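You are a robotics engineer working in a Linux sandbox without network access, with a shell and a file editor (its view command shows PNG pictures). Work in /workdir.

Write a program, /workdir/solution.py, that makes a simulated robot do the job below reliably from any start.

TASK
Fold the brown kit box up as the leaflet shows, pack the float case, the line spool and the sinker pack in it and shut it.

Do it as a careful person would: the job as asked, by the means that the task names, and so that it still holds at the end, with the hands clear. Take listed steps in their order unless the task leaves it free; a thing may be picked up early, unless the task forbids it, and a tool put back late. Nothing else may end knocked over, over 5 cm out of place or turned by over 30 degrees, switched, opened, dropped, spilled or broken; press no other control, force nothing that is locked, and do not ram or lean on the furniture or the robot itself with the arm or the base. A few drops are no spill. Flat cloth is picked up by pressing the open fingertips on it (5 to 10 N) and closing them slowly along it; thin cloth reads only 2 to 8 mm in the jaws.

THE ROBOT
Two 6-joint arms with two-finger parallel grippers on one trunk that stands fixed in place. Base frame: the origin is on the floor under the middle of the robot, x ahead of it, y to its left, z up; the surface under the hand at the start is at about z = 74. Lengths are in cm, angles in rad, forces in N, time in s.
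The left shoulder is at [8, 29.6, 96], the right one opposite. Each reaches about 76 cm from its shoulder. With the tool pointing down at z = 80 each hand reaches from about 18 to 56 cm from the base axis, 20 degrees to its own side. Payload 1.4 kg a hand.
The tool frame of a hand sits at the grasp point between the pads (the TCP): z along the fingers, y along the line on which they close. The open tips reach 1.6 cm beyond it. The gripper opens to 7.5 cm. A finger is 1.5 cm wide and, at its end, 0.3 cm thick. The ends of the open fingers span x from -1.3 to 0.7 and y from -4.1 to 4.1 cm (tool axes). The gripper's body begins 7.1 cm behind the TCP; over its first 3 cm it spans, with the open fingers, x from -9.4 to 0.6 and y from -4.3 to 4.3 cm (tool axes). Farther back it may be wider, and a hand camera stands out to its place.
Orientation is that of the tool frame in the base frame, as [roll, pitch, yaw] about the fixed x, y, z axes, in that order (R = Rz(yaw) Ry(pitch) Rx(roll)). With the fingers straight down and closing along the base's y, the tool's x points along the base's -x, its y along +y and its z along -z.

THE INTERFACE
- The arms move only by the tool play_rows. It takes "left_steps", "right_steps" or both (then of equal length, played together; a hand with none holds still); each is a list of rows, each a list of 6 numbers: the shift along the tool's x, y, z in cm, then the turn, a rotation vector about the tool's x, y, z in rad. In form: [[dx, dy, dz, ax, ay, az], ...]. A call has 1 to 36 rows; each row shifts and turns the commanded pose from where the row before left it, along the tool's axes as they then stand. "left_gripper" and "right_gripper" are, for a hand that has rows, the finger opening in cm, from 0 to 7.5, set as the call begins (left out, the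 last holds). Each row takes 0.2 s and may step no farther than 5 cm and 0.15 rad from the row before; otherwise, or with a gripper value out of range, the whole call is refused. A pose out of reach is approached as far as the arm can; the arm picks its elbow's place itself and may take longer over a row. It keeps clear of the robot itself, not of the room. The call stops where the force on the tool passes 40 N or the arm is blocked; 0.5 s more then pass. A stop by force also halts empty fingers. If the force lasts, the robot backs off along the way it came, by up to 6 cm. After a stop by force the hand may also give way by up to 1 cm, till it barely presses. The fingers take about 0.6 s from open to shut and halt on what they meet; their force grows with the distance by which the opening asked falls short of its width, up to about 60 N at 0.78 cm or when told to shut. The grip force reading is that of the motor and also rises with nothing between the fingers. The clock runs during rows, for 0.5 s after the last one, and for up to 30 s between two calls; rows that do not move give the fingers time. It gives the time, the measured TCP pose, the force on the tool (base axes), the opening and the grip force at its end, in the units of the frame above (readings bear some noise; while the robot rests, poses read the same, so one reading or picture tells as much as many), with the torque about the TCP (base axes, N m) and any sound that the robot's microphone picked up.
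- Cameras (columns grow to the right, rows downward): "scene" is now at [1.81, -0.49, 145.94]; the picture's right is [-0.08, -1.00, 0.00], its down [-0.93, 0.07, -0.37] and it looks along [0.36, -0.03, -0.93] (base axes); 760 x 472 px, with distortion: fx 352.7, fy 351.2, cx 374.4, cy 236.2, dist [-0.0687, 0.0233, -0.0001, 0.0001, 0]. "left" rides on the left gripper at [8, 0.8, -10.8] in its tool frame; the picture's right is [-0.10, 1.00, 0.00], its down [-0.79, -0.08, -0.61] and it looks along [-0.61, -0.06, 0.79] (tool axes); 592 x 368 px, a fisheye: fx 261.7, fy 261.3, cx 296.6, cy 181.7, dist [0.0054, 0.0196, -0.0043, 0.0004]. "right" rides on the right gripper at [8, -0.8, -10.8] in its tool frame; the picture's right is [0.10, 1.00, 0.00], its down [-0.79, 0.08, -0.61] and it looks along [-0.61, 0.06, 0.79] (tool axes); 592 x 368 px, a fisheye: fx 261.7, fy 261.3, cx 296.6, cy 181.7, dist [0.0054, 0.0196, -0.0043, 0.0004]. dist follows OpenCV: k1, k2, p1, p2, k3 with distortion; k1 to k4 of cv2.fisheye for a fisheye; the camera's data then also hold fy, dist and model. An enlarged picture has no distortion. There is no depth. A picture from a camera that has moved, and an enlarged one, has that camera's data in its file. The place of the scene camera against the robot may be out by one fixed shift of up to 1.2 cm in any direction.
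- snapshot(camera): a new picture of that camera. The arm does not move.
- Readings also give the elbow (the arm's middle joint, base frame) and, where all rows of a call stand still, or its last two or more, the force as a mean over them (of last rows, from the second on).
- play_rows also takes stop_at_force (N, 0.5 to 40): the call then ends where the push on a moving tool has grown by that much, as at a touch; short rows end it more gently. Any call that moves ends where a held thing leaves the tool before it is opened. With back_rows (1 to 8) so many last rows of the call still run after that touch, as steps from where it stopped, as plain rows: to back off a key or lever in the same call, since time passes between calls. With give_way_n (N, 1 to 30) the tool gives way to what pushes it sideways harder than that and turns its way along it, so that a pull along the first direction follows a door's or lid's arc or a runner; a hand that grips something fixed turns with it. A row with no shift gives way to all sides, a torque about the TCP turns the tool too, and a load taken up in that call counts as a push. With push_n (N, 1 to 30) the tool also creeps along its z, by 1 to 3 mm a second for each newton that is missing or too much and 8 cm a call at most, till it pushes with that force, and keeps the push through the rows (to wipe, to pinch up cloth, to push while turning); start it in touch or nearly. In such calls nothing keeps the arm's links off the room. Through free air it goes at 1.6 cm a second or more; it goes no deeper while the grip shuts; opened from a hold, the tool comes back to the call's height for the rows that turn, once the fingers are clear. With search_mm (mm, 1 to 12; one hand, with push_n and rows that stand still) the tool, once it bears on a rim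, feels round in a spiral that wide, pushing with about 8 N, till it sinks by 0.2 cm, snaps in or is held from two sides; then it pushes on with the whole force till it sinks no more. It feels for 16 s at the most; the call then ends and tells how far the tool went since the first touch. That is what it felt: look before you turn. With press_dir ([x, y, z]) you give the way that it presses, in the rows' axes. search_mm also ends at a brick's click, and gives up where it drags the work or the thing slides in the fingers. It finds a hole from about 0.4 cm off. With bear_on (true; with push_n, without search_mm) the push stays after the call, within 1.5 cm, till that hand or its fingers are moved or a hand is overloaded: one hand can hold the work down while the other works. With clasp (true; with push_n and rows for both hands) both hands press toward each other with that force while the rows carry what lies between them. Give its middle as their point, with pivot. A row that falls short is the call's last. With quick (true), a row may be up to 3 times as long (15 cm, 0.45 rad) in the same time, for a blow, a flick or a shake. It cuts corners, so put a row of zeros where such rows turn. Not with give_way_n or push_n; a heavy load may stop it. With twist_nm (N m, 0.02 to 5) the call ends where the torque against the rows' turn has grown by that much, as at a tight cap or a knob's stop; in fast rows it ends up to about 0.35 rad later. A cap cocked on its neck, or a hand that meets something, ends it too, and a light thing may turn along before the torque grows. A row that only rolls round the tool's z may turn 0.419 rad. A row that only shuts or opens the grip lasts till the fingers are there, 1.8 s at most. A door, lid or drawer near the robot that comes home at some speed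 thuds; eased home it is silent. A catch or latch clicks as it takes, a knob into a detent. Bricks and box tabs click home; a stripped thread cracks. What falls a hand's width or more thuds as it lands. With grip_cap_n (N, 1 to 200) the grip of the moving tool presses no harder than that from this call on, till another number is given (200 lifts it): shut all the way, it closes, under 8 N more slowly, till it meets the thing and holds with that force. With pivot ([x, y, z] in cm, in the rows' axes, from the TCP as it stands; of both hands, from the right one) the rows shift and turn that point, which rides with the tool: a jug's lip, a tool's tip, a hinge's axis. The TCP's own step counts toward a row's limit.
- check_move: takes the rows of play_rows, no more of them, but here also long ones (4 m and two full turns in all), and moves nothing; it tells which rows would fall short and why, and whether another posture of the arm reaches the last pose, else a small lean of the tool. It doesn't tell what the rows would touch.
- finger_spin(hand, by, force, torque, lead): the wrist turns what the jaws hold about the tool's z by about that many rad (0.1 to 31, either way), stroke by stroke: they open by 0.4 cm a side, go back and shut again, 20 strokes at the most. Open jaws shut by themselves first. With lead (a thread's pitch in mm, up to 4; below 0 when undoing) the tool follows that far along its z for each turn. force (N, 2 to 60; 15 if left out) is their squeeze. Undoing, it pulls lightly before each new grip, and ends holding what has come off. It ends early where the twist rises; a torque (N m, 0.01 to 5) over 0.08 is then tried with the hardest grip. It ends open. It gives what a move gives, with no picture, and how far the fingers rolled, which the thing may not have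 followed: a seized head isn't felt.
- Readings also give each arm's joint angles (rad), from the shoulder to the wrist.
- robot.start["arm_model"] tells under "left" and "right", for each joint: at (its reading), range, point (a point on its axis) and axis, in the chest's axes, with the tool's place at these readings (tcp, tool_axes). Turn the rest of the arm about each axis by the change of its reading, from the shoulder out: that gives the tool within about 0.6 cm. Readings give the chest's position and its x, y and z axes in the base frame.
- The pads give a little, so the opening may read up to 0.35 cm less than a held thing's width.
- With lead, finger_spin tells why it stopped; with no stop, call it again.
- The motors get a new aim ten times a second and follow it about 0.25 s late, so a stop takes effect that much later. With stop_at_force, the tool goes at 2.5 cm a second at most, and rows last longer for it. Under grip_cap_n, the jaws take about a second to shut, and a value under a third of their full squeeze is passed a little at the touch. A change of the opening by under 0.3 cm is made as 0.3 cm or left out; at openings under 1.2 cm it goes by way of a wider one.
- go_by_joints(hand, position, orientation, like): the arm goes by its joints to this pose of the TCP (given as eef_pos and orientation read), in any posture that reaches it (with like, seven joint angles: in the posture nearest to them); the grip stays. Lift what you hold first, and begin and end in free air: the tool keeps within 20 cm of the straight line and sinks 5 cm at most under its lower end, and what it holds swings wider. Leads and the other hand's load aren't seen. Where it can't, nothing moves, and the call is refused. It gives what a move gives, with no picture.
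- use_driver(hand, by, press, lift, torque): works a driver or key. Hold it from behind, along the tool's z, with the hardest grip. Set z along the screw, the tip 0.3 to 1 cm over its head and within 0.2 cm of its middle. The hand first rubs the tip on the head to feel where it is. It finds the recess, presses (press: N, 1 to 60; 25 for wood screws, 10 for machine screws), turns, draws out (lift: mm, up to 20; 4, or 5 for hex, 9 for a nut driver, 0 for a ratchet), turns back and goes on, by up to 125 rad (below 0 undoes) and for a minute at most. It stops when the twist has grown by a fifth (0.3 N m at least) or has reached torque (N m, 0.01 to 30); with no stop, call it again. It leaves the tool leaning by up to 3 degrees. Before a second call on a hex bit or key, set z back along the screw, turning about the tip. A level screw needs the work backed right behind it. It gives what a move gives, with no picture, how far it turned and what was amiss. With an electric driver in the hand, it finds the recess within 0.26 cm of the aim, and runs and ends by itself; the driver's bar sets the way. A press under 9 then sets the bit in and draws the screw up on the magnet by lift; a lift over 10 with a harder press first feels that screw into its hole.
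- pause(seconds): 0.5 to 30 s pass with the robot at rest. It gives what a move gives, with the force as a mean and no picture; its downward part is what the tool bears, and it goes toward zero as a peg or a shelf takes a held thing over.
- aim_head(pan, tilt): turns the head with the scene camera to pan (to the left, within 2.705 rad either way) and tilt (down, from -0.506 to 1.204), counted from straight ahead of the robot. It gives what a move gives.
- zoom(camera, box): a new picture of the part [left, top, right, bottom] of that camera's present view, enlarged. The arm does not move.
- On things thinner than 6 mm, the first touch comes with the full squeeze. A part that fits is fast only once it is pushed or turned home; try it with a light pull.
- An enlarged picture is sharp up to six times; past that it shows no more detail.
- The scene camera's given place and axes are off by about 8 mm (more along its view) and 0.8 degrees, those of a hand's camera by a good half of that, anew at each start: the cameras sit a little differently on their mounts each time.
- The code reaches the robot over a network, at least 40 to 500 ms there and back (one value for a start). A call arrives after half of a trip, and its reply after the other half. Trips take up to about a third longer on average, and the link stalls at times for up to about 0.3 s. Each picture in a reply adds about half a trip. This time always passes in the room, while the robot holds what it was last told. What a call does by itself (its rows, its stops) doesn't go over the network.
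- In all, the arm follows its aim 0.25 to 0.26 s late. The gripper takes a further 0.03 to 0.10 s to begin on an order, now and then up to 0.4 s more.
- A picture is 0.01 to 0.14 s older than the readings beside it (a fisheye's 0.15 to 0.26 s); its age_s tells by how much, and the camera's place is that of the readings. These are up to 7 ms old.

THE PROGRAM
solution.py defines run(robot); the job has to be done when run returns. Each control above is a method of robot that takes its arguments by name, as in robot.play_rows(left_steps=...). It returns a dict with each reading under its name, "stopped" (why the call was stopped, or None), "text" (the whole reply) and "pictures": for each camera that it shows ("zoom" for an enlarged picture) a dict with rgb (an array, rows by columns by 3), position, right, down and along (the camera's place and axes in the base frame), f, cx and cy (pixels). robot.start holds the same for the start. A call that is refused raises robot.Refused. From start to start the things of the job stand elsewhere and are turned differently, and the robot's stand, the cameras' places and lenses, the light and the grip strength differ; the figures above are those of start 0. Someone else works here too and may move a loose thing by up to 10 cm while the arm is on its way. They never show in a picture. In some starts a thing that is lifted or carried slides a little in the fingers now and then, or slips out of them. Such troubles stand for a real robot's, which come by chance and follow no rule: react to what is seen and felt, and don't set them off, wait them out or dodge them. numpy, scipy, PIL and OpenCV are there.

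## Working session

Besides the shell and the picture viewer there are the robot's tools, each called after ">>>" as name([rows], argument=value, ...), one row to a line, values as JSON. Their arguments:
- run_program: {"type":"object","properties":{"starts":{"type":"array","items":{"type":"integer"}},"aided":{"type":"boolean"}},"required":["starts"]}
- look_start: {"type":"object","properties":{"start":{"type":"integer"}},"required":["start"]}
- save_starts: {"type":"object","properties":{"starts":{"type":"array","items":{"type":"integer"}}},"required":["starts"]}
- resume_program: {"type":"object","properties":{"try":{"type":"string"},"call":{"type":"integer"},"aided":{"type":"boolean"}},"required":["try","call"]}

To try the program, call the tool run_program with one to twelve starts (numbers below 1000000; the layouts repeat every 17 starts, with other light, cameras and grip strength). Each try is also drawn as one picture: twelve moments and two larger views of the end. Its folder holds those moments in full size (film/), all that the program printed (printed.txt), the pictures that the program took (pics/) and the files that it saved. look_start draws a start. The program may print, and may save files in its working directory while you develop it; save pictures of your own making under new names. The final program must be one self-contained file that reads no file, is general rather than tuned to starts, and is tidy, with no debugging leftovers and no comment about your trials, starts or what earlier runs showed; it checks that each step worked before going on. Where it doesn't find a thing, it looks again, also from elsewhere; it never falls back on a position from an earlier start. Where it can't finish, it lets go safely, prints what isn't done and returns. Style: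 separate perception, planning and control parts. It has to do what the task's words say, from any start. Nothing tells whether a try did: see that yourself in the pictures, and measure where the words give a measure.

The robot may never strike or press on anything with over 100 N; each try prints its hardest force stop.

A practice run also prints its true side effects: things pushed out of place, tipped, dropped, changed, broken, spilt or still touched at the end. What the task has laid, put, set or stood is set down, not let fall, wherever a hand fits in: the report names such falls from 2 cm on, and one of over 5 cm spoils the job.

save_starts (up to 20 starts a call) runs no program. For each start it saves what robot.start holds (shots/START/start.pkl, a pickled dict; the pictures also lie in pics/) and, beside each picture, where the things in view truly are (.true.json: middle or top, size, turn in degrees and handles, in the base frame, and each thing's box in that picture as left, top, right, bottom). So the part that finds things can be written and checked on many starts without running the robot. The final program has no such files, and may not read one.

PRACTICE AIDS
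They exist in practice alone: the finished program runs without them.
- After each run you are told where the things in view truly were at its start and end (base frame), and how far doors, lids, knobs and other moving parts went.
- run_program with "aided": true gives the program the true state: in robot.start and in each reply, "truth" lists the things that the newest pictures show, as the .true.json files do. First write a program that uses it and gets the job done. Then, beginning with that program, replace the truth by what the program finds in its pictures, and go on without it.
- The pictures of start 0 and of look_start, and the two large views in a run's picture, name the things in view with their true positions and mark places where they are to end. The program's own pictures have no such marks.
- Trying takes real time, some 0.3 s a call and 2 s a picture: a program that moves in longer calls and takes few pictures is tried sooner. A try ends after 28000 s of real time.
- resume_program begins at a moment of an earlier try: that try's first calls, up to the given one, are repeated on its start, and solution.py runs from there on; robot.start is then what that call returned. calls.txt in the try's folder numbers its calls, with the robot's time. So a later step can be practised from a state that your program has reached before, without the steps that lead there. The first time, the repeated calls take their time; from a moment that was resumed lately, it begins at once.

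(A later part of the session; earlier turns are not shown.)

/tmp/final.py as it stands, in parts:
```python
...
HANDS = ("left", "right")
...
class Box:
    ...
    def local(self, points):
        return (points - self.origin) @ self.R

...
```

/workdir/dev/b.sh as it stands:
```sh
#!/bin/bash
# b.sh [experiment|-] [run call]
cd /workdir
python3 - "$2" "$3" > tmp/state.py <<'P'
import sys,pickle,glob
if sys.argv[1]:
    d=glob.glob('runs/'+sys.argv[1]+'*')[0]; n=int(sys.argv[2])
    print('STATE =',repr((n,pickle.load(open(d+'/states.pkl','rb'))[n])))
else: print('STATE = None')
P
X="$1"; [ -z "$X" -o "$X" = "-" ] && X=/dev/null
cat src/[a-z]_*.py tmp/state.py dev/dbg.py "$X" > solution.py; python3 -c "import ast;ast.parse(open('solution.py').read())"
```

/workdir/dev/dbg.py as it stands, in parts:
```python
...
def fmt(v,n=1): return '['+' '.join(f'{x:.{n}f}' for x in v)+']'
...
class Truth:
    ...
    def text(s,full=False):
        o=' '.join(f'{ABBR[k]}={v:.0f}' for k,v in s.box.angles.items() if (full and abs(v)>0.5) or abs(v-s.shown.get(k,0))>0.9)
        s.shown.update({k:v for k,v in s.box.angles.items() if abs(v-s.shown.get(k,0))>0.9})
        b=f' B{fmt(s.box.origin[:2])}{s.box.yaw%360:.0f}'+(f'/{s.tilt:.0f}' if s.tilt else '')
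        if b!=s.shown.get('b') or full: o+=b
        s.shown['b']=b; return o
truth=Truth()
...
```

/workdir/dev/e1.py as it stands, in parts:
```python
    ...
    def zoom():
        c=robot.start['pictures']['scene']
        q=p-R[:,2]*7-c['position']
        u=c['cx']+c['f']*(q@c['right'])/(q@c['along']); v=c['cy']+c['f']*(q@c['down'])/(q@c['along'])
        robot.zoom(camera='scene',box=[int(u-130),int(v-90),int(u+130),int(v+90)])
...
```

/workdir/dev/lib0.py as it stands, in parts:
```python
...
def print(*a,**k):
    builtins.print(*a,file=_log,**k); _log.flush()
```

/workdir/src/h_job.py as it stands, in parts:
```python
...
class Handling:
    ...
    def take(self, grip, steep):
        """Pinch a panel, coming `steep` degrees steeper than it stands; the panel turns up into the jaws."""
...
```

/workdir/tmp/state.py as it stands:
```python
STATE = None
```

```bash
cd /workdir && cat src/b_box.py src/f_arm.py
```

```text
# ======================================================================================
# The kit box.  Its frame: origin on the table under the base's middle, v toward the lid,
# u across, z up.  Panels are given as they lie in the flat blank; angles are in degrees.
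# ======================================================================================

CARD = 0.3


def _panels():
    """name -> (parent, a point of the crease, direction away from the crease, outline)."""
    def mirrored(half):
        return half + [(-u, v) for u, v in half[::-1]]

    table = {
        "base": (None, (0, 0), (0, 1), mirrored([(8.65, -8.15), (8.65, 8.15)])),
        "front": ("base", (0, -8.15), (0, -1), mirrored([(8.8, -13.25), (8.8, -8.15)])),
        "top": ("front", (0, -13.25), (0, -1), mirrored([(8.4, -13.93), (8.4, -13.25)])),
        "inner": ("top", (0, -13.93), (0, -1), mirrored(
            [(3.05, -18.93), (3.15, -19.22), (6.4, -19.22), (6.5, -18.93), (8.1, -18.93), (8.4, -13.93)])),
        "back": ("base", (0, 8.15), (0, 1), mirrored([(8.65, 8.15), (8.65, 13.26)])),
        "lid": ("back", (0, 13.26), (0, 1), mirrored([(8.3, 13.26), (8.3, 28.55)])),
        "flap": ("lid", (0, 28.55), (0, 1), mirrored([(7.75, 28.55), (6.6, 33.0)])),
    }
    wall = [(8.65, -7.9), (13.77, -7.9), (13.77, 7.9), (8.65, 7.9)]
    ear = [(8.97, 7.82), (13.6, 7.82), (13.6, 11.8), (12.65, 13.8), (8.97, 13.8)]
    wing = [(8.2, 13.95), (9.3, 14.15), (10.2, 14.75), (11.4, 16.4), (12.55, 18.75), (12.55, 26.35), (8.2, 28.0)]
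    for s, tag in ((1, "+"), (-1, "-")):
        table["side" + tag] = ("base", (8.65 * s, 0), (s, 0), [(s * u, v) for u, v in wall])
        table["wing" + tag] = ("lid", (8.2 * s, 22), (s, 0), [(s * u, v) for u, v in wing])
        for e, end in ((-1, "front"), (1, "back")):
            table[f"{end} ear{tag}"] = ("side" + tag, (11.3 * s, 7.82 * e), (0, e), [(s * u, e * v) for u, v in ear])
    return {name: (parent, vec(*at, CARD / 2), vec(*out, 0), np.array(outline, float))
            for name, (parent, at, out, outline) in table.items()}


PANELS = _panels()
CREASES = [name for name in PANELS if name != "base"]


def _solid(outline):
    """A panel as half-spaces: its two faces first, then the sides of its convex hull."""
    hull = cv2.convexHull(outline.astype(np.float32))[:, 0].astype(float)
    side = np.roll(hull, -1, 0) - hull
    out = np.column_stack([side[:, 1], -side[:, 0], 0 * side[:, 0]]) / np.linalg.norm(side, axis=1)[:, None]
    return np.vstack([UP, -UP, out]), np.r_[CARD, 0, (out[:, :2] * hull).sum(1)]


SOLIDS = {name: _solid(outline) for name, (*_, outline) in PANELS.items()}


class Box:
    """Pose of the base and angles of all creases."""

    def __init__(self, origin, R, angles=None):
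        self.origin, self.R = np.asarray(origin, float), R
        self.angles = dict(angles or dict.fromkeys(CREASES, 0.0))
        self.placed = {"base": (self.origin, R)}

    @classmethod
    def on_table(cls, x, y, yaw, angles=None):
        return cls((x, y, TABLE_Z), turn(UP, yaw), angles)

    @property
    def yaw(self):
        return np.degrees(np.arctan2(self.R[1, 0] - self.R[0, 1], self.R[0, 0] + self.R[1, 1]))

    def point(self, *uvz):
        return self.origin + self.R @ vec(*uvz)

    def way(self, *uvz):
        return self.R @ vec(*uvz)

    def local(self, points):
        return (points - self.origin) @ self.R

    def folded(self, angles):
        return Box(self.origin, self.R, {**self.angles, **angles})

    def moved(self, by=(0, 0, 0), R=np.eye(3), about=None):
        about = self.origin if about is None else about
        return Box(about + R @ (self.origin - about) + by, R @ self.R, self.angles)

    def place(self, name):
        """The shift and rotation that take a panel from the flat blank to where it is."""
        if name not in self.placed:
            parent, at, out, _ = PANELS[name]
            shift, R = self.place(parent)
            folded = R @ rot(vec(out[1], -out[0], 0) * np.radians(self.angles[name]))
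            self.placed[name] = (shift + R @ at - folded @ at, folded)
        return self.placed[name]

    @property
    def placements(self):
        return {name: self.place(name) for name in PANELS}

    def on_panel(self, panel, u, v, z=CARD / 2):
        shift, R = self.place(panel)
        return shift + R @ vec(u, v, z)

    def solids(self):
        """The corners of each panel."""
        return [shift + PANELS[name][3] @ R[:, :2].T + R[:, 2] * CARD / 2 for name, (shift, R) in self.placements.items()]

    def hinge_axes(self):
        return np.array([self.place(name)[1] @ cross(PANELS[name][2], UP) for name in CREASES])

    def distance(self, points, without=()):
        """Roughly how far each point is from the nearest panel."""
        return np.min([((points - shift) @ (R @ SOLIDS[name][0].T) - SOLIDS[name][1]).max(1)
                       for name, (shift, R) in self.placements.items() if name not in without], 0)

    def toward(self, goal, share):
        R = rot(rotvec(goal.R @ self.R.T) * share) @ self.R
        return Box(self.origin + (goal.origin - self.origin) * share, R,
                   {name: a + (goal.angles[name] - a) * share for name, a in self.angles.items()})

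    def levelled(self):
        return Box.on_table(*self.origin[:2], self.yaw, self.angles)

    def rolled(self, side, degrees):
        """Tipped on the table about a line along v, so that the given side goes up."""
        low = "side+" if side * degrees < 0 else "side-"
        u = (13.77 if degrees > 0 and self.angles[low] < 20 else 8.8) * (1 if low == "side+" else -1)
        return self.moved(R=turn(self.way(0, -side, 0), degrees), about=self.point(u, 0, 0))

    def pitched(self, degrees):
        """Tipped on the table about the lid's crease, so that the front goes up."""
        return self.moved(R=turn(self.way(-1, 0, 0), degrees), about=self.point(0, 13.26, 0))


# ======================================================================================
# Control: the arms
# ======================================================================================

class Stopped(Trouble):
    """A move ended early or fell short."""


class Arms:
    """Turns true tool poses into rows, and readings into true tool poses."""

    LAG = np.radians([0.12, 0.38, 0.18, 0.26, 0.25, 0.2])      # by which friction holds each joint back

    def __init__(self, robot):
        self.robot, self.reply = robot, robot.start
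        self.models = {hand: Kinematics(robot.start, hand) for hand in HANDS}
        self.kinematics, self.calibration = dict(self.models), {hand: Calibration(self.models[hand]) for hand in HANDS}
        self.aim, self.sent, self.heading, self.laden, self.clicks = {}, {}, {}, {}, 0
        for hand in HANDS:
            self.restart(hand)

    def restart(self, hand):
        self.aim[hand], self.sent[hand], self.heading[hand] = self.pose(hand), self.reading(hand), np.zeros(6)

    def relax(self, hand):
        """Command the pose at which the hand stands; where a row falls short under load, the two stay apart."""
        position, orientation, like = (list(map(float, self.reply[f"{hand}_{key}"])) for key in ("eef_pos", "orientation", "joint angles"))
        with contextlib.suppress(self.robot.Refused):
            self.reply = self.robot.go_by_joints(hand=hand, position=position, orientation=orientation, like=like)

    def realign(self, hand):
        """In free air the tool stands where it is commanded to; take a mismatch as an error in what was sent."""
        (p, R), (q, Q) = self.pose(hand), self.aim[hand]
        if np.linalg.norm(p - q) > 0.3 or np.linalg.norm(rotvec(R @ Q.T)) > 0.02:
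            self.sent[hand] = self.sent[hand][0] + p - q, R @ Q.T @ self.sent[hand][1]

    def recalibrate(self, calibration):
        self.calibration = calibration
        for hand in HANDS:
            self.aim[hand], self.kinematics[hand] = self.pose(hand), calibration[hand].arm

    def reading(self, hand):
        return (np.array(self.reply[hand + "_eef_pos"], float),
                Rotation.from_euler("xyz", self.reply[hand + "_orientation"]).as_matrix())

    def joints(self, hand):
        return np.array(self.reply[hand + "_joint angles"])[Kinematics.JOINTS]

    def pose(self, hand):
        return self.calibration[hand].true(self.reading(hand), self.joints(hand))

    def tip(self, hand, on_tool=(0.0, 0.0, 1.6)):
        p, R = self.pose(hand)
        return p + R @ on_tool

    def opening(self, hand):
        return self.reply[hand + "_gripper_width"]

    def rows(self, hand, poses):
        kinematics, rows = self.kinematics[hand], []
        last = kinematics.solve(self.aim[hand])[0]
        for pose in poses:
            q = kinematics.solve(pose)[0]
            self.heading[hand] = np.clip(self.heading[hand] + (q - last) / 0.004, -1, 1)
            p, R = self.sent[hand]
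            goal = self.calibration[hand].read(pose, q, self.LAG * self.heading[hand])
            shift, spin = R.T @ (goal[0] - p), rotvec(R.T @ goal[1])
            shift, spin = (v * min(1.0, most / (np.linalg.norm(v) + 1e-9)) for v, most in ((shift, 4.95), (spin, 0.149)))
            rows.append([*map(float, shift), *map(float, spin)])
            self.aim[hand], self.sent[hand], last = pose, (p + R @ shift, R @ rot(spin)), q
        return rows

    def play(self, paths, grips=None, **options):
        """Take each hand through its poses, the hands in step; raises Stopped where an arm did not follow."""
        last, dense = {hand: self.aim[hand] for hand in paths}, {hand: [] for hand in paths}
        for poses in zip(*paths.values()):
            n = max(len(straight(last[hand], pose, 4.5, 0.125)) for hand, pose in zip(paths, poses))
            for hand, pose in zip(paths, poses):
                dense[hand] += straight(last[hand], pose, 4.5, 0.125, n)
                last[hand] = pose
        options.update({hand + "_gripper": float(np.clip(width, 0, 7.5)) for hand, width in (grips or {}).items()})
        while dense[hand]:
            steps = {hand + "_steps": self.rows(hand, poses[:36]) for hand, poses in dense.items()}
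            self.reply = self.robot.play_rows(**steps, **options)
            stopped, short = self.reply["stopped"], [hand for hand in paths for key in self.reply if key.startswith(hand + " hand out of reach")]
            self.clicks += self.reply["text"].count("click")
            resting = {hand: [self.aim[hand]] * 2 for hand in HANDS if hand not in paths}
            for hand in short:
                self.relax(hand)
            for hand in HANDS if stopped else short:
                self.restart(hand)
            brushed = re.search(r"row (\d+) \((\w+) hand\): the held thing left", stopped or "")
            if brushed and brushed[2] not in self.laden:
                if resting:
                    self.play(resting)
                return self.play({hand: poses[int(brushed[1]) - 1:] for hand, poses in dense.items()}, **options)
            if stopped or short:
                raise Stopped(stopped or f"{short[0]} hand out of reach")
            dense = {hand: poses[36:] for hand, poses in dense.items()}

    def follow(self, hand, poses, grip=None, **options):
        self.play({hand: poses}, None if grip is None else {hand: grip}, **options)

    def go(self, hand, pose, rows=1, step=3.0, **options):
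        self.follow(hand, straight(self.aim[hand], pose, step, rows=rows), **options)

    def hold_still(self, hand, rows=2, **options):
        self.follow(hand, [self.aim[hand]] * rows, **options)

    def wait(self, seconds):
        self.reply = self.robot.pause(seconds=seconds)

    def pushing(self, hand, pose, force, on_tool=(0.0, 0.0, 1.6)):
        """The aim with which a hand exerts a force, or as much of it as the robot allows."""
        kinematics = self.kinematics[hand]
        aims = (kinematics.pushing(pose, share * force, pose[0] + pose[1] @ on_tool) for share in np.linspace(1, 0.125, 8))
        return next((aim for aim in aims if Stance(kinematics, aim).allowed()), pose)
```

```bash
cd /workdir && cat > dev/probe.py <<'E'
def run(robot):
    r=robot.start
    truth.take(r)
    r2=robot.snapshot(camera='scene'); truth.take(r2)
    for h in HANDS:
        truth.take(robot.snapshot(camera=h))
    builtins.print(truth.text(True))
    for h in HANDS:
        p=np.array(r2[h+'_eef_pos']); R=Rotation.from_euler('xyz',r2[h+'_orientation']).as_matrix()
        builtins.print(h,fmt(truth.box.local(p+1.6*R[:,2])),'F',fmt(-truth.box.R.T@r2[h+'_ft_force'],0),'w',r2[h+'_gripper_width'],r2[h+'_finger_force'])
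E
dev/b.sh dev/probe.py; grep -n "== 10" -A32 runs/087_start220/log.txt | cut -c1-170
```

```text
185:== 10 lock the inner wall #234 483s (36.1,-0.2,180) F=51 T=1 I=1 L=14 fl=21 s+=91 w+=1 fe+=88 be+=92 s-=83 fe-=85 be-=91 B[35.9 -0.2]180
186-  #235 486s l9[1.7 -17.9 3.8] F[0 -0 -0] w4.3/0 
187- look #237 mis0 err [-0.1 0.2 0.0][-0 -0 0] fl+7 fe+-4 | prior [-0.2 0.1 0.0][0 0 -0] fl+4 fe
188-  #238 493s l28[2.0 -6.4 4.9] F[-0 1 -6] w4.3/2 F=90 T=64 I=13 fe+=90 s-=84 fe-=98
189-  #239 495s l3[2.0 -6.6 4.8] F[-1 2 -5] w3.7/3 T=69 s-=85 B[36.0 -0.2]180
190-  #240 496s l3[2.0 -6.9 4.7] F[-1 1 -5] w3.0/4 T=75 I=11 s-=87
191-  #241 498s l3[1.9 -7.3 4.6] F[2 0 -4] w2.3/7 T=84 I=9 s-=88 fe-=97
192-  #242 499s l3[1.9 -8.2 4.3] F[1 -4 -10] w2.2/4 F=84 T=94 fe+=89 s-=90 fe-=89
193-  #243 500s l3[2.0 -7.5 4.3] F[-2 3 -8] w2.2/3 F=87 I=8 fe-=93
194-  #244 502s l3[1.9 -8.0 4.1] F[1 -6 -10] w2.3/5 T=96 I=10 fe-=89
195-  #245 503s l3[2.0 -7.6 4.1] F[-2 2 -10] w2.2/2 T=98
196-  #246 504s l3[2.0 -8.0 3.9] F[0 -6 -12] w2.3/6 I=13
197-  #247 506s l3[2.0 -7.5 4.0] F[-1 3 -11] w2.2/2 
198-  #248 507s l3[2.0 -8.1 3.8] F[0 -7 -12] w2.3/6 I=16
199-  #249 509s l3[2.0 -7.4 4.3] F[-0 1 -1] w2.3/6 I=10 B[36.1 -0.1]180
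200-!! 249 stopped in row 3 (left hand): the held thing left the tool; the commanded pose is now the measured one [-0 1 1] [-0 1 0]
201-  #250 510s r4[8.9 3.6 2.2] F[1 1 -22] w0.2/58 T=97 I=8 B[36.1 -0.3]180
202-  #251 511s l2[2.1 -7.6 3.7] F[1 0 -14] w2.2/3 T=98 I=23
203-  #252 513s l3[2.0 -7.1 3.1] F[1 4 -8] w2.5/4 F=88 I=37
204-  #253 514s l3[2.1 -7.0 2.1] F[-1 2 -7] w2.4/2 I=53
205-  #255 522s l3[2.3 -6.8 0.8] F[-2 3 -3] w3.2/2 I=56 B[36.1 -0.3]179
206-  #256 523s l3[2.2 -7.5 1.0] F[-1 -1 3] w2.3/8 T=90 I=73
207-  #257 524s l1[2.3 -7.9 1.0] F[-2 2 -1] w0.8/58 F=90 T=70 I=111 s-=89 B[36.2 -0.3]179
208-  #258 526s l1[2.3 -7.9 1.0] F[1 0 2] w0.9/15 
209-  #259 528s l3[2.3 -7.9 0.8] F[-0 1 -10] w0.9/12 T=73 I=107
210-  #260 529s l3[2.3 -8.0 0.6] F[0 -0 -19] w0.9/12 T=80 I=101 heard: click, click
211-  #261 530s l2[2.3 -7.9 0.9] F[1 -0 -0] w0.9/13 
212-  #262 531s l1[2.4 -7.9 0.8] F[-1 0 -0] w2.9/0 I=99
213-  #263 532s l3[0.4 -7.9 1.8] F[-0 -1 -0] w2.9/0 
214-  #264 534s l1[0.4 -7.9 1.8] F[0 0 -0] w0.9/58 
215-  #265 535s r3[8.5 2.9 2.9] F[2 3 0] w0.2/58 I=100 B[36.1 -0.5]179
216-  #266 536s r1[8.7 3.4 2.7] F[-0 -0 0] w4.0/0 
217-  #267 538s r4[9.0 7.1 5.6] F[0 1 1] w4.0/0 
```

>>> resume_program(try="086_start220", call=223, aided=true)

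```text
start 220: the program crashed; ended at 479 s after 3 calls; force stops 0; side effects: kit box front is still touched; kit box inner is still touched; kit box right side is still touched; picture: runs/088_start220/film.png
truly, at the start (base frame, cm): brown kit box middle [45.5, 18.1, 74.1], turned -150.0 degrees; float case middle [43.2, 42.5, 74.9], turned 2.0 degrees; brown kit box inside top [45.6, 17.9, 74.3], turned -150.0 degrees; line spool middle [58.7, 41.5, 74.8], turned -101.0 degrees; sinker pack middle [42.8, -27.9, 74.9], turned -82.0 degrees; brown kit box right front ear middle [30.5, 21.9, 74.1], turned to -0.0 degrees (shut 90.0, open 0.0); brown kit box inner wall middle [37.4, 32.4, 74.1], turned to -0.0 degrees (shut 90.0, open 0.0); brown kit box right back ear middle [41.1, 3.3, 74.1], turned to 0.0 degrees (shut 90.0, open 0.0); brown kit box wall top middle [38.8, 29.9, 74.1], turned to -0.0 degrees (shut 90.0, open 0.0); brown kit box front wall middle [40.2, 27.4, 74.1], turned to -0.0 degrees (shut 90.0, open 0.0); brown kit box right side middle [35.8, 12.5, 74.1], turned to 0.0 degrees (shut 90.0, open 0.0); brown kit box right lid wing middle [47.2, -5.4, 74.1], turned to 0.0 degrees (shut 90.0, open 0.0); brown kit box left front ear middle [49.9, 33.0, 74.1], turned to -0.0 degrees (shut 90.0, open 0.0); brown kit box back wall middle [50.9, 8.8, 74.1], turned to -0.0 degrees (shut 90.0, open 0.0); brown kit box lid middle [55.9, -0.1, 74.1], turned to 0.0 degrees (shut 90.0, open 0.0); brown kit box left side middle [55.3, 23.6, 74.1], turned to 0.0 degrees (shut 90.0, open 0.0)
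truly, at the end (base frame, cm): brown kit box middle [35.7, 0.0, 74.1], turned 179.0 degrees; float case middle [43.2, 42.5, 74.9], turned 2.0 degrees; brown kit box inside top [35.6, -0.2, 74.3], turned 179.0 degrees; line spool middle [58.7, 41.5, 74.8], turned -101.0 degrees; sinker pack middle [51.6, -33.8, 74.9], turned -90.0 degrees; brown kit box inner wall middle [35.7, 5.3, 80.8], turned to 13.0 degrees (shut 90.0, open 0.0); brown kit box wall top middle [35.8, 7.8, 79.5], turned to 49.1 degrees (shut 90.0, open 0.0); brown kit box right side middle [27.1, 0.1, 76.7], turned to 91.8 degrees (shut 90.0, open 0.0); brown kit box right back ear middle [29.8, -7.7, 76.6], turned to 91.9 degrees (shut 90.0, open 0.0); brown kit box front wall middle [35.8, 8.1, 76.7], turned to 90.7 degrees (shut 90.0, open 0.0); brown kit box right front ear middle [30.1, 7.5, 76.6], turned to 97.2 degrees (shut 90.0, open 0.0); brown kit box left front ear middle [41.8, 7.4, 77.1], turned to 96.1 degrees (shut 90.0, open 0.0); brown kit box back wall middle [35.5, -10.8, 74.1], turned to 0.0 degrees (shut 90.0, open 0.0); brown kit box left side middle [44.6, -0.2, 76.7], turned to 82.6 degrees (shut 90.0, open 0.0); brown kit box left back ear middle [41.7, -7.9, 77.0], turned to 91.5 degrees (shut 90.0, open 0.0); brown kit box right lid wing middle [25.2, -20.9, 76.1], turned to 1.3 degrees (shut 90.0, open 0.0)
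truly, parts that move: brown kit box right front ear turns from 90 (shut) to 0 (open) degrees: -0 at the start, -6.7 to 143.1 on the way, 97.2 at the end; brown kit box inner wall turns from 90 (shut) to 0 (open) degrees: -0 at the start, -0 to 13 on the way, 13 at the end; brown kit box right back ear turns from 90 (shut) to 0 (open) degrees: 0 at the start, -6.8 to 155.4 on the way, 91.9 at the end; brown kit box wall top turns from 90 (shut) to 0 (open) degrees: -0 at the start, -0 to 49.1 on the way, 49.1 at the end; brown kit box front wall turns from 90 (shut) to 0 (open) degrees: -0 at the start, -0.5 to 90.7 on the way, 90.7 at the end; brown kit box right side turns from 90 (shut) to 0 (open) degrees: 0 at the start, 0 to 139.4 on the way, 91.8 at the end; brown kit box right lid wing turns from 90 (shut) to 0 (open) degrees: 0 at the start, 0 to 6.1 on the way, 1.3 at the end; brown kit box left front ear turns from 90 (shut) to 0 (open) degrees: -0 at the start, -10.6 to 144.2 on the way, 96.1 at the end
F=91 T=49 I=13 s+=92 w+=1 fe+=97 be+=92 s-=83 fe-=96 be-=92 B[35.7 -0.0]179
Traceback (most recent call last):
  File "solution.py", line 2767, in run
    p=np.array(r2[h+'_eef_pos']); R=Rotation.from_euler('xyz',r2[h+'_orientation']).as_matrix()
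               ~~^^^^^^^^^^^^^^
KeyError: 'left_eef_pos'
```

```bash
cd /workdir && cat > dev/probe.py <<'E'
def run(robot):
    r=robot.start
    truth.take(r)
    for c in ('scene',)+tuple(HANDS):
        truth.take(robot.snapshot(camera=c))
    builtins.print(truth.text(True))
    for h in HANDS:
        p=np.array(r[h+'_eef_pos']); R=Rotation.from_euler('xyz',r[h+'_orientation']).as_matrix()
        builtins.print(h,fmt(truth.box.local(p+1.6*R[:,2])),'F',fmt(-truth.box.R.T@r[h+'_ft_force'],0),'w',r[h+'_gripper_width'],r[h+'_finger_force'])
    robot.zoom(camera='scene',box=[280,150,480,290])
E
dev/b.sh dev/probe.py; ls runs/086_start220 runs/088_start220/pics
```

```text
runs/086_start220:
calls.txt
film
film.png
pics
printed.txt
solution.py

runs/088_start220/pics:
261_scene.json
261_scene.png
262_left.json
262_left.png
263_right.json
263_right.png
```

>>> resume_program(try="086_start220", call=226, aided=true)

```text
start 220: the program ran to its end; ended at 483 s after 4 calls; force stops 0; side effects: kit box front is still touched; kit box inner is still touched; kit box right side is still touched; picture: runs/089_start220/film.png
truly, at the start (base frame, cm): brown kit box middle [45.5, 18.1, 74.1], turned -150.0 degrees; float case middle [43.2, 42.5, 74.9], turned 2.0 degrees; brown kit box inside top [45.6, 17.9, 74.3], turned -150.0 degrees; line spool middle [58.7, 41.5, 74.8], turned -101.0 degrees; sinker pack middle [42.8, -27.9, 74.9], turned -82.0 degrees; brown kit box right front ear middle [30.5, 21.9, 74.1], turned to -0.0 degrees (shut 90.0, open 0.0); brown kit box inner wall middle [37.4, 32.4, 74.1], turned to -0.0 degrees (shut 90.0, open 0.0); brown kit box right back ear middle [41.1, 3.3, 74.1], turned to 0.0 degrees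 (shut 90.0, open 0.0); brown kit box wall top middle [38.8, 29.9, 74.1], turned to -0.0 degrees (shut 90.0, open 0.0); brown kit box front wall middle [40.2, 27.4, 74.1], turned to -0.0 degrees (shut 90.0, open 0.0); brown kit box right side middle [35.8, 12.5, 74.1], turned to 0.0 degrees (shut 90.0, open 0.0); brown kit box right lid wing middle [47.2, -5.4, 74.1], turned to 0.0 degrees (shut 90.0, open 0.0); brown kit box left front ear middle [49.9, 33.0, 74.1], turned to -0.0 degrees (shut 90.0, open 0.0); brown kit box back wall middle [50.9, 8.8, 74.1], turned to -0.0 degrees (shut 90.0, open 0.0); brown kit box lid middle [55.9, -0.1, 74.1], turned to 0.0 degrees (shut 90.0, open 0.0); brown kit box left side middle [55.3, 23.6, 74.1], turned to 0.0 degrees (shut 90.0, open 0.0)
truly, at the end (base frame, cm): brown kit box middle [35.7, -0.1, 74.1], turned 179.0 degrees; float case middle [43.2, 42.5, 74.9], turned 2.0 degrees; brown kit box inside top [35.7, -0.2, 74.3], turned 179.0 degrees; line spool middle [58.7, 41.5, 74.8], turned -101.0 degrees; sinker pack middle [51.6, -33.8, 74.9], turned -90.0 degrees; brown kit box wall top middle [35.8, 7.7, 79.4], turned to 55.2 degrees (shut 90.0, open 0.0); brown kit box inner wall middle [35.7, 5.2, 80.7], turned to 9.6 degrees (shut 90.0, open 0.0); brown kit box right side middle [27.1, 0.1, 76.7], turned to 91.9 degrees (shut 90.0, open 0.0); brown kit box front wall middle [35.8, 8.1, 76.7], turned to 90.9 degrees (shut 90.0, open 0.0); brown kit box right back ear middle [29.8, -7.7, 76.6], turned to 91.9 degrees (shut 90.0, open 0.0); brown kit box right front ear middle [30.1, 7.2, 76.6], turned to 102.7 degrees (shut 90.0, open 0.0); brown kit box left front ear middle [41.9, 7.3, 77.0], turned to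 97.6 degrees (shut 90.0, open 0.0); brown kit box back wall middle [35.5, -10.8, 74.1], turned to 0.0 degrees (shut 90.0, open 0.0); brown kit box left side middle [44.6, -0.2, 76.7], turned to 83.0 degrees (shut 90.0, open 0.0); brown kit box left back ear middle [41.7, -7.9, 77.0], turned to 91.5 degrees (shut 90.0, open 0.0); brown kit box right lid wing middle [25.2, -20.9, 76.1], turned to 1.3 degrees (shut 90.0, open 0.0)
truly, parts that move: brown kit box right front ear turns from 90 (shut) to 0 (open) degrees: -0 at the start, -0 to 102.8 on the way, 102.7 at the end; brown kit box inner wall turns from 90 (shut) to 0 (open) degrees: -0 at the start, -0 to 13 on the way, 9.6 at the end; brown kit box right back ear turns from 90 (shut) to 0 (open) degrees: 0 at the start, 0 to 91.9 on the way, 91.9 at the end; brown kit box wall top turns from 90 (shut) to 0 (open) degrees: -0 at the start, -0 to 55.2 on the way, 55.2 at the end; brown kit box front wall turns from 90 (shut) to 0 (open) degrees: -0 at the start, -0 to 90.9 on the way, 90.9 at the end; brown kit box right side turns from 90 (shut) to 0 (open) degrees: 0 at the start, 0 to 91.9 on the way, 91.9 at the end; brown kit box right lid wing turns from 90 (shut) to 0 (open) degrees: 0 at the start, 0 to 1.3 on the way, 1.3 at the end; brown kit box left front ear turns from 90 (shut) to 0 (open) degrees: -0 at the start, -0 to 97.6 on the way, 97.6 at the end
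F=91 T=55 I=10 s+=92 w+=1 fe+=103 be+=92 s-=83 fe-=98 be-=92 B[35.7 -0.1]179
left [1.9 -6.7 5.8] F [1 3 -8] w 2.21 2.6
right [8.5 3.7 2.1] F [-2 -2 -22] w 0.2 58.3
```

```bash
cd /workdir && python3 -c "
from PIL import Image
import glob
fs=sorted(glob.glob('runs/089_start220/pics/*.png')); print(fs)
ims=[Image.open(f).convert('RGB').resize((592,368)) for f in fs]
M=Image.new('RGB',(1184,736))
for i,m in enumerate(ims): M.paste(m,((i%2)*592,(i//2)*368))
M.save('tmp/m.png')"
```

```text
['runs/089_start220/pics/265_scene.png', 'runs/089_start220/pics/266_left.png', 'runs/089_start220/pics/267_right.png', 'runs/089_start220/pics/268_zoom.png']
```

View /workdir/tmp/m.png

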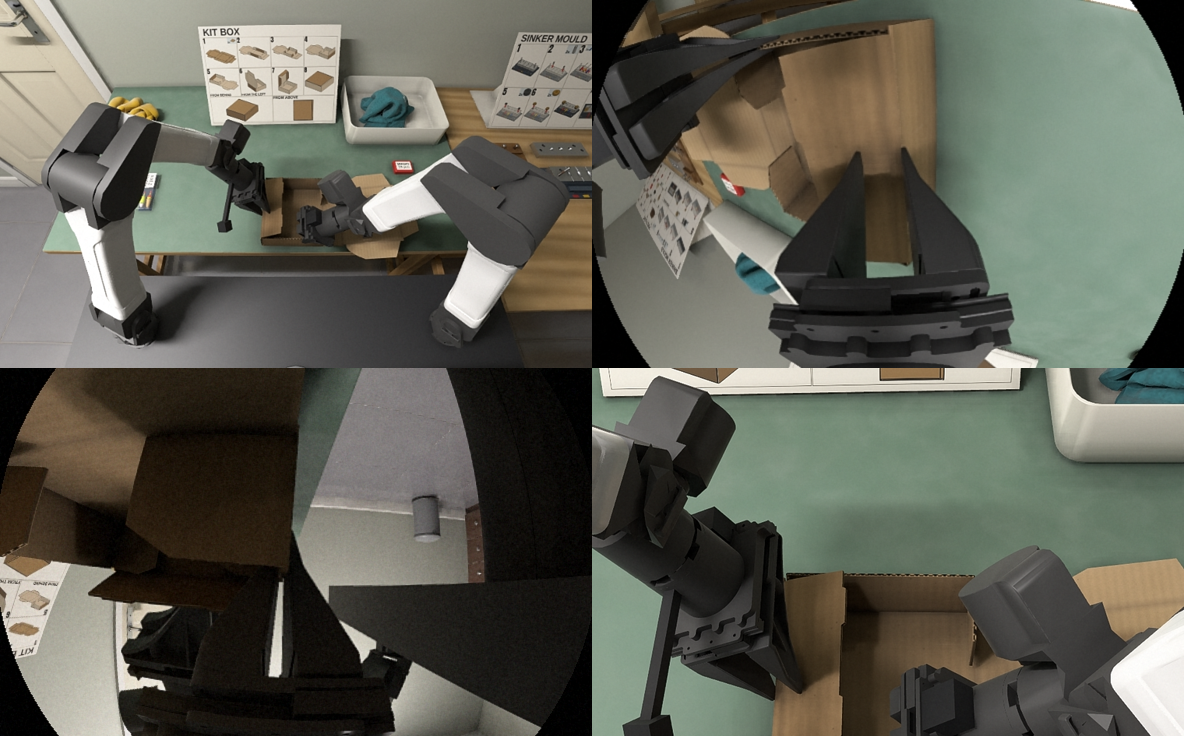

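>>> resume_program(try="086_start220", call=230, aided=true)

```text
start 220: the program ran to its end; ended at 488 s after 4 calls; force stops 0; side effects: kit box front is still touched; kit box inner is still touched; kit box right side is still touched; picture: runs/090_start220/film.png
truly, at the start (base frame, cm): brown kit box middle [45.5, 18.1, 74.1], turned -150.0 degrees; float case middle [43.2, 42.5, 74.9], turned 2.0 degrees; brown kit box inside top [45.6, 17.9, 74.3], turned -150.0 degrees; line spool middle [58.7, 41.5, 74.8], turned -101.0 degrees; sinker pack middle [42.8, -27.9, 74.9], turned -82.0 degrees; brown kit box right front ear middle [30.5, 21.9, 74.1], turned to -0.0 degrees (shut 90.0, open 0.0); brown kit box inner wall middle [37.4, 32.4, 74.1], turned to -0.0 degrees (shut 90.0, open 0.0); brown kit box right back ear middle [41.1, 3.3, 74.1], turned to 0.0 degrees (shut 90.0, open 0.0); brown kit box wall top middle [38.8, 29.9, 74.1], turned to -0.0 degrees (shut 90.0, open 0.0); brown kit box front wall middle [40.2, 27.4, 74.1], turned to -0.0 degrees (shut 90.0, open 0.0); brown kit box right side middle [35.8, 12.5, 74.1], turned to 0.0 degrees (shut 90.0, open 0.0); brown kit box right lid wing middle [47.2, -5.4, 74.1], turned to 0.0 degrees (shut 90.0, open 0.0); brown kit box left front ear middle [49.9, 33.0, 74.1], turned to -0.0 degrees (shut 90.0, open 0.0); brown kit box back wall middle [50.9, 8.8, 74.1], turned to -0.0 degrees (shut 90.0, open 0.0); brown kit box lid middle [55.9, -0.1, 74.1], turned to 0.0 degrees (shut 90.0, open 0.0); brown kit box left side middle [55.3, 23.6, 74.1], turned to 0.0 degrees (shut 90.0, open 0.0)
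truly, at the end (base frame, cm): brown kit box middle [35.7, -0.1, 74.1], turned 179.0 degrees; float case middle [43.2, 42.5, 74.9], turned 2.0 degrees; brown kit box inside top [35.7, -0.2, 74.3], turned 179.0 degrees; line spool middle [58.7, 41.5, 74.8], turned -101.0 degrees; sinker pack middle [51.6, -33.8, 74.9], turned -90.0 degrees; brown kit box wall top middle [35.8, 7.7, 79.4], turned to 58.5 degrees (shut 90.0, open 0.0); brown kit box inner wall middle [35.7, 5.2, 80.7], turned to 5.6 degrees (shut 90.0, open 0.0); brown kit box right side middle [27.1, 0.1, 76.7], turned to 91.9 degrees (shut 90.0, open 0.0); brown kit box front wall middle [35.8, 8.1, 76.7], turned to 90.6 degrees (shut 90.0, open 0.0); brown kit box right back ear middle [29.8, -7.7, 76.6], turned to 91.9 degrees (shut 90.0, open 0.0); brown kit box right front ear middle [30.1, 7.7, 76.6], turned to 92.8 degrees (shut 90.0, open 0.0); brown kit box left front ear middle [41.8, 7.3, 77.0], turned to 97.7 degrees (shut 90.0, open 0.0); brown kit box back wall middle [35.5, -10.8, 74.1], turned to 0.0 degrees (shut 90.0, open 0.0); brown kit box left side middle [44.6, -0.2, 76.7], turned to 83.1 degrees (shut 90.0, open 0.0); brown kit box left back ear middle [41.7, -7.9, 77.0], turned to 91.5 degrees (shut 90.0, open 0.0); brown kit box right lid wing middle [25.2, -20.9, 76.1], turned to 1.3 degrees (shut 90.0, open 0.0)
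truly, parts that move: brown kit box right front ear turns from 90 (shut) to 0 (open) degrees: -0 at the start, -0 to 102.8 on the way, 92.8 at the end; brown kit box inner wall turns from 90 (shut) to 0 (open) degrees: -0 at the start, -0 to 13 on the way, 5.6 at the end; brown kit box right back ear turns from 90 (shut) to 0 (open) degrees: 0 at the start, 0 to 91.9 on the way, 91.9 at the end; brown kit box wall top turns from 90 (shut) to 0 (open) degrees: -0 at the start, -0 to 69.9 on the way, 58.5 at the end; brown kit box front wall turns from 90 (shut) to 0 (open) degrees: -0 at the start, -0 to 90.9 on the way, 90.6 at the end; brown kit box right side turns from 90 (shut) to 0 (open) degrees: 0 at the start, 0 to 91.9 on the way, 91.9 at the end; brown kit box right lid wing turns from 90 (shut) to 0 (open) degrees: 0 at the start, 0 to 1.3 on the way, 1.3 at the end; brown kit box left front ear turns from 90 (shut) to 0 (open) degrees: -0 at the start, -0 to 97.8 on the way, 97.7 at the end
F=91 T=58 I=6 s+=92 w+=1 fe+=93 be+=92 s-=83 fe-=98 be-=92 B[35.7 -0.1]179
left [1.9 -6.8 5.6] F [-1 8 -18] w 2.14 0.0
right [8.5 3.7 2.1] F [-2 -3 -23] w 0.2 58.3
```

>>> resume_program(try="086_start220", call=234, aided=true)

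```text
start 220: the program ran to its end; ended at 494 s after 4 calls; force stops 0; side effects: kit box front is still touched; kit box inner is still touched; kit box right side is still touched; picture: runs/091_start220/film.png
truly, at the start (base frame, cm): brown kit box middle [45.5, 18.1, 74.1], turned -150.0 degrees; float case middle [43.2, 42.5, 74.9], turned 2.0 degrees; brown kit box inside top [45.6, 17.9, 74.3], turned -150.0 degrees; line spool middle [58.7, 41.5, 74.8], turned -101.0 degrees; sinker pack middle [42.8, -27.9, 74.9], turned -82.0 degrees; brown kit box right front ear middle [30.5, 21.9, 74.1], turned to -0.0 degrees (shut 90.0, open 0.0); brown kit box inner wall middle [37.4, 32.4, 74.1], turned to -0.0 degrees (shut 90.0, open 0.0); brown kit box right back ear middle [41.1, 3.3, 74.1], turned to 0.0 degrees (shut 90.0, open 0.0); brown kit box wall top middle [38.8, 29.9, 74.1], turned to -0.0 degrees (shut 90.0, open 0.0); brown kit box front wall middle [40.2, 27.4, 74.1], turned to -0.0 degrees (shut 90.0, open 0.0); brown kit box right side middle [35.8, 12.5, 74.1], turned to 0.0 degrees (shut 90.0, open 0.0); brown kit box right lid wing middle [47.2, -5.4, 74.1], turned to 0.0 degrees (shut 90.0, open 0.0); brown kit box left front ear middle [49.9, 33.0, 74.1], turned to -0.0 degrees (shut 90.0, open 0.0); brown kit box back wall middle [50.9, 8.8, 74.1], turned to -0.0 degrees (shut 90.0, open 0.0); brown kit box lid middle [55.9, -0.1, 74.1], turned to 0.0 degrees (shut 90.0, open 0.0); brown kit box left side middle [55.3, 23.6, 74.1], turned to 0.0 degrees (shut 90.0, open 0.0)
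truly, at the end (base frame, cm): brown kit box middle [35.7, -0.1, 74.1], turned 179.0 degrees; float case middle [43.2, 42.5, 74.9], turned 2.0 degrees; brown kit box inside top [35.7, -0.3, 74.3], turned 179.0 degrees; line spool middle [58.7, 41.5, 74.8], turned -101.0 degrees; sinker pack middle [51.6, -33.8, 74.9], turned -90.0 degrees; brown kit box wall top middle [35.8, 11.0, 78.2], turned to 110.4 degrees (shut 90.0, open 0.0); brown kit box inner wall middle [35.8, 8.3, 79.0], turned to 2.0 degrees (shut 90.0, open 0.0); brown kit box right side middle [27.1, 0.1, 76.7], turned to 92.0 degrees (shut 90.0, open 0.0); brown kit box front wall middle [35.8, 9.7, 76.1], turned to 49.7 degrees (shut 90.0, open 0.0); brown kit box right back ear middle [29.8, -7.7, 76.6], turned to 91.9 degrees (shut 90.0, open 0.0); brown kit box right front ear middle [30.1, 7.9, 76.6], turned to 88.6 degrees (shut 90.0, open 0.0); brown kit box left front ear middle [41.5, 7.6, 76.7], turned to 91.8 degrees (shut 90.0, open 0.0); brown kit box back wall middle [35.5, -10.8, 74.1], turned to 0.0 degrees (shut 90.0, open 0.0); brown kit box left back ear middle [41.3, -7.9, 76.7], turned to 91.5 degrees (shut 90.0, open 0.0); brown kit box left side middle [44.3, -0.2, 76.7], turned to 90.8 degrees (shut 90.0, open 0.0); brown kit box right lid wing middle [25.2, -20.9, 76.1], turned to 1.3 degrees (shut 90.0, open 0.0)
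truly, parts that move: brown kit box right front ear turns from 90 (shut) to 0 (open) degrees: -0 at the start, -0 to 92.6 on the way, 88.6 at the end; brown kit box inner wall turns from 90 (shut) to 0 (open) degrees: -0 at the start, -0 to 8 on the way, 2 at the end; brown kit box right back ear turns from 90 (shut) to 0 (open) degrees: 0 at the start, 0 to 91.9 on the way, 91.9 at the end; brown kit box wall top turns from 90 (shut) to 0 (open) degrees: -0 at the start, -0 to 110.4 on the way, 110.4 at the end; brown kit box front wall turns from 90 (shut) to 0 (open) degrees: -0 at the start, -0 to 90.6 on the way, 49.7 at the end; brown kit box right side turns from 90 (shut) to 0 (open) degrees: 0 at the start, 0 to 92 on the way, 92 at the end; brown kit box right lid wing turns from 90 (shut) to 0 (open) degrees: 0 at the start, 0 to 1.3 on the way, 1.3 at the end; brown kit box left front ear turns from 90 (shut) to 0 (open) degrees: -0 at the start, -0 to 97.7 on the way, 91.8 at the end
F=50 T=110 I=2 s+=92 w+=1 fe+=89 be+=92 s-=91 fe-=91 be-=92 B[35.7 -0.1]179
left [1.9 -10.0 4.2] F [2 15 -25] w 2.16 0.0
right [8.6 3.7 2.1] F [-2 -2 -22] w 0.2 58.3
```

```bash
cd /workdir && grep -n "def overfold" -A14 src/e_plan.py; grep -n "SIDE_REST\|UPRIGHT\|FRONT_UP\|FRONT_HELD\|FRONT_LET_GO\|FRONT_SPRUNG\|FRONT_DONE\|PINNING" src/e_plan.py; grep -n "def plan_front(" -A40 src/e_plan.py; grep -n "def plan_side_wall" -A25 src/e_plan.py
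```

```text
35:def overfold(panel):
36-    """How far a hand turns a panel for it to spring back to about a right angle."""
37-    return {"side": 144, "front ear": 144, "back ear": 156, "wing": 162}[panel[:-1]]
38-
39-
40-class Stance:
41-    """An arm with its tool at a pose, as a set of balls: the fingers, what they carry, the hand, the arm."""
42-
43-    LOW = slice(-7)        # the balls that come near the table and the things on it
44-
45-    def __init__(self, kinematics, pose, opening=0.3, touching=(), load=NO_LOAD):
46-        self.kinematics, self.pose, self.opening, self.touching, self.load = kinematics, pose, opening, touching, load
47-        self.joints, self.room = kinematics.solve(pose)
48-        self.slack = 1.0 if touching else 0.0      # fingers at work may come this much nearer to the other panels
49-
15:PINNING = 21                                       # N with which a hand holds the box down
20:FRONT_HELD = {"front": 8, "top": 14, "inner": 14}  # the front's postures while a hand pinches the inner wall
21:FRONT_UP = {"front": 91, "top": 8, "inner": 8}
22:FRONT_LET_GO = {"front": 55, "top": 7, "inner": 7}
23:FRONT_SPRUNG = {"front": 53, "top": 53, "inner": 41}
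24:FRONT_DONE = {"front": 90, "top": 80, "inner": 100, "side+": 89, "side-": 89, "front ear+": 90, "front ear-": 90}
30:SIDE_REST = 83                                     # to which a folded side wall springs back
31:UPRIGHT = 92                                       # a side wall that is held so stops the front wall
76:        return not Stance(self.kinematics, self.kinematics.pushing(self.pose, -PINNING * UP)).allowed()
393:        yield box.folded(FRONT_DONE), room.stance(hand, self.astride(box, 0, 2.3, 3.5), 3.5, *walls), beside
394:        yield box.folded(FRONT_DONE), room.stance(hand, self.astride(box, self.TILT, 2.6, self.GAP), self.GAP, *walls), beside
518:                state = state.folded({panel: SIDE_REST})
702:        for posture in (FRONT_UP, FRONT_HELD, FRONT_LET_GO):
708:        upright = box.folded({grip.panel: UPRIGHT})
716:    raised = box.folded(FRONT_LET_GO) if flat else box
743:def plan_front(room, box, clamp=None):
744-    return feasible(rate_front(room, box, clamp), "fold the front wall")
745-
746-
747-def rate_tray(room, place):
748-    """The cost of folding the back ears and the front wall at a place."""
749-    cost = rate_back_ears(room, place.folded({"lid": 13, "flap": 20, "side+": 79, "side-": 79}))[0]
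750-    return cost if cost >= IMPOSSIBLE else cost + rate_front(room, place.folded({"back ear+": 90, "back ear-": 90}))[0]
751-
752-
753-def rest_places(room, box):
754-    return places(room, box, middle(room, box), (-6, -3, 0, 3, 6, 9), (0, -15, 15, -30, 30))
755-
756-
757-def plan_rest_place(room, box, handle):
758-    """Where the handle hand leaves the box; once its front ears are in, that is a place for the back ears and the front wall."""
759-    def rate(place):
760-        cost = room.worst([(place, room.holding(handle, place))])
761-        return cost + rate_tray(room, place) if cost < IMPOSSIBLE and box.angles["front ear-"] > 60 else cost
762-
763-    roughly = cheapest(rest_places(room, box), rate, "set the box down")[1]
764-    return cheapest(places(room, box, roughly, (-1.5, 0, 1.5), (0, -7, 7)), rate)[1] or roughly
765-
766-
767-def plan_flap_grip(room, box, handle, postures):
768-    """Where the handle hand holds the box, and how the other hand takes the flap and leads it through some postures."""
769-    found = {}
770-
771-    def moments(place, grip, steep, holding):
772-        for posture in postures:
773-            yield place.folded(posture), room.holding(grip, place.folded(posture)), holding
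774-        for back in (4, 0):
775-            yield place, room.reaching(grip, place, steep, back), holding
776-
777-    def rate(place):
778-        holding = room.holding(handle, place)
779-        strain = room.worst([(place, holding)])
780-        if strain < IMPOSSIBLE:
781-            options = handle_options(other(handle.hand), (0, 20) if box.angles["back"] + box.angles["lid"] > 40 else (25, 35))
782-            cost, found[place] = cheapest(options, lambda option: room.worst(moments(place, *option, holding)))
783-            return strain + cost
638:def plan_side_wall(room, box, handle, side):
639-    return feasible(rate_side_wall(room, box, handle, side), "fold the " + SIDE[side])[0]
640-
641-
642-def ear_options(hand, ear):
643-    """(cost, (grip, steep)) pairs.  Jaws whose slanted side faces the crease lean away from it, clear of the wall.
644-
645-    A wing is pinched near its corner, to leave room for the finger between it and the lid."""
646-    away = PANELS[ear][2] @ Grip(hand, ear, 0, 0, 1).sideways
647-    if ear.startswith("wing"):
648-        grips = [(0, Grip(hand, ear, away, 0, -away, 1.6))]
649-    else:
650-        grips = [(lean / 100, Grip(hand, ear, 0.2 * away, lean * away, -away, 2.0)) for lean in (0, 15)]
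651-        grips += [(abs(lean - 20) / 100, Grip(hand, ear, 0.5 * away, lean * away, away, 1.7)) for lean in (20, 30, 40)]
652-    return [(cost + steep / 100, (grip, steep)) for cost, grip in grips for steep in (0, 25)]
653-
654-
655-def rolled_in(box, panel, angle):
656-    """The box with an ear or a wing turned by a hand, which holds a back ear's wall upright meanwhile."""
657-    return box.folded({panel: angle, **({PANELS[panel][0]: 88} if panel.startswith("back") else {})})
658-
659-
660-def ear_moments(room, box, grip, steep, beside=None):
661-    for back in (0, 4):
662-        yield box, room.reaching(grip, box, steep, back), beside
663-    for angle in (overfold(grip.panel), 45, 90):
```

```bash
cd /workdir && grep -n -B8 -A14 "^!! 70" runs/087_start220/log.txt | cut -c1-190; grep -n "def pushing" -A16 src/d_kin.py; sed -n 50,80p src/e_plan.py
```

```text
41- look #59 mis0 err [-0.1 0.2 -0.0][0 0 -0]  | prior [-0.1 0.1 0.0][0 0 0] 
42-  #60 136s l26[-13.9 6.5 0.1] F[-0 2 -4] w0.0/41  B[35.9 13.0]210
43-  #61 138s l4[-14.1 6.9 4.2] F[0 -0 1] w0.0/41  B[35.8 12.9]210
44- look #64 mis0 err [-0.2 0.1 -0.0][-0 -0 -0]  | prior [0.9 0.5 0.0][0 0 1] 
45-  #65 144s l22[-0.0 0.1 2.9] F[0 0 -0] w0.0/40 
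46- look #68 mis0 err [-0.0 0.0 -0.0][-0 -0 0]  | prior [-0.2 0.1 0.0][0 0 -0] 
47-  #69 147s l5[0.1 0.0 0.5] F[0 -0 -0] w0.0/40 
48-  #70 148s l4[0.1 -0.3 0.1] F[0 -1 -2] w0.0/0 
49:!! 70 stopped in row 2 (left hand): the force on the tool passed its limit at 40 N (the readings are from after the  [0 -1 2] [-0 0 0]
50-trouble: stopped in row 2 (left hand): the force on the tool passed its limit at 40 N (the readings are from after the stop); the commanded pose is now the measured one
51-  #71 149s r1[9.1 48.8 8.0] F[-0 -0 0] w5.2/0 
52-  #72 151s r4[9.3 48.8 12.3] F[-1 0 2] w5.2/0 
53-  #73 152s l1[0.4 -0.4 0.4] F[1 0 0] w0.0/0 
54-  #74 153s l3[0.2 -0.3 5.0] F[1 -1 1] w0.0/0 
55-  #75 159s l23[-4.4 -31.2 24.4] F[-1 1 0] w0.0/0 
56-  #76 164s r21[37.6 41.7 24.4] F[0 -0 0] w5.2/0 
57- look #79 mis2 err [-0.1 0.1 -0.0][0 -0 0]  | prior [-0.1 0.0 0.0][0 0 0] 
58-  item #80 float  0.71 True [43.3 42.6] 3 true [43.2 42.5 74.9] 2.0
59-  item #80 line s 0.82 True [59.0 41.6] 0 true [58.7 41.5 74.8] -101.0
60-  item #80 sinker 0.82 True [52.0 -33.8] 90 true [51.8 -33.7 74.9] -91.0
61-  #81 171s l23[0.1 -0.1 2.9] F[-0 -0 -0] w0.0/0 
62- look #84 mis0 err [-0.1 -0.0 -0.0][-0 -0 -0]  | prior [-0.1 0.1 0.0][0 0 -0] 
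63-  #85 174s l5[0.2 -0.1 0.4] F[1 1 -1] w0.0/0 
66:    def pushing(self, pose, force, at=None):
67-        """The aim under which the soft arm stands at `pose` and exerts `force` at `at`."""
68-        q, _ = self.solve(pose)
69-        before, points, axes = self.chain(q)
70-        at = pose[0] + 1.6 * pose[1][:, 2] if at is None else at
71-        return carried(pose, before, self.pose(q + np.cross(axes, at - points) @ force / self.STIFFNESS))
72-
73-
74-class Calibration:
75-    """An arm's errors: the zeros of its joints, the shift and turn of its camera, and the shift and tilt of its mount.
76-
77-    The mount's shift is counted from that with which the tool's place reads right in the middle of its range."""
78-
79-    SPREAD = np.repeat([0.005, 0.012, 0.05, 0.35, 0.006, 0.25, 0.012], [1, 2, 3, 3, 3, 3, 2])
80-    CAMERA, MIDDLE = vec(8, 0, -10.8), vec(0, 0.6, 1.6, 0.94, 1.57, 0)
81-
82-    def __init__(self, model, errors=0 * SPREAD):
    def balls(self):
        shoulder, elbow, wrist, motor = self.kinematics.chain(self.joints)[1][1:5]
        finger = FINGER + (0, self.opening / 2, 0)
        on_tool = np.vstack([finger, finger * (1, -1, 1), self.load, HAND[:, :3]])
        centres = np.vstack([self.pose[0] + on_tool @ self.pose[1].T, motor,
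                             np.linspace(wrist, elbow, 6), np.linspace(elbow, shoulder, 5)[1:4]])
        return centres, np.r_[[0.4] * (2 * len(FINGER) + len(self.load)), HAND[:, 3], 5.4, 4.8, 3.8, 3.8, 4.0, 5.0, 5.8, 4.5, 4.2, 4.2]

    def solids(self):
        """The corners of a cube round each ball."""
        cube = np.array(list(itertools.product((-1, 1), repeat=3)))
        return [centre + radius * cube for centre, radius in zip(*self.balls)]

    def from_plate(self):
        """The gaps between the plate that carries the arms and the balls up to the wrist."""
        centres, radii = (part[self.LOW] for part in self.balls)
        ahead = centres[:, 0] - PLATE_X - max(0, self.kinematics.drift[0])
        return np.hypot(np.maximum(ahead, 0), centres[:, 2] - np.clip(centres[:, 2], *PLATE_Z)) - 1.2 - radii

    def allowed(self):
        """Whether the robot takes this pose as an aim."""
        return self.room > 0 and self.from_plate().min() > -0.7

    def weak(self):
        """Whether the arm cannot pin a thing down with the whole force."""
        return not Stance(self.kinematics, self.kinematics.pushing(self.pose, -PINNING * UP)).allowed()


class Room:
    """The table, what lies on it, and the arms above it."""
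```

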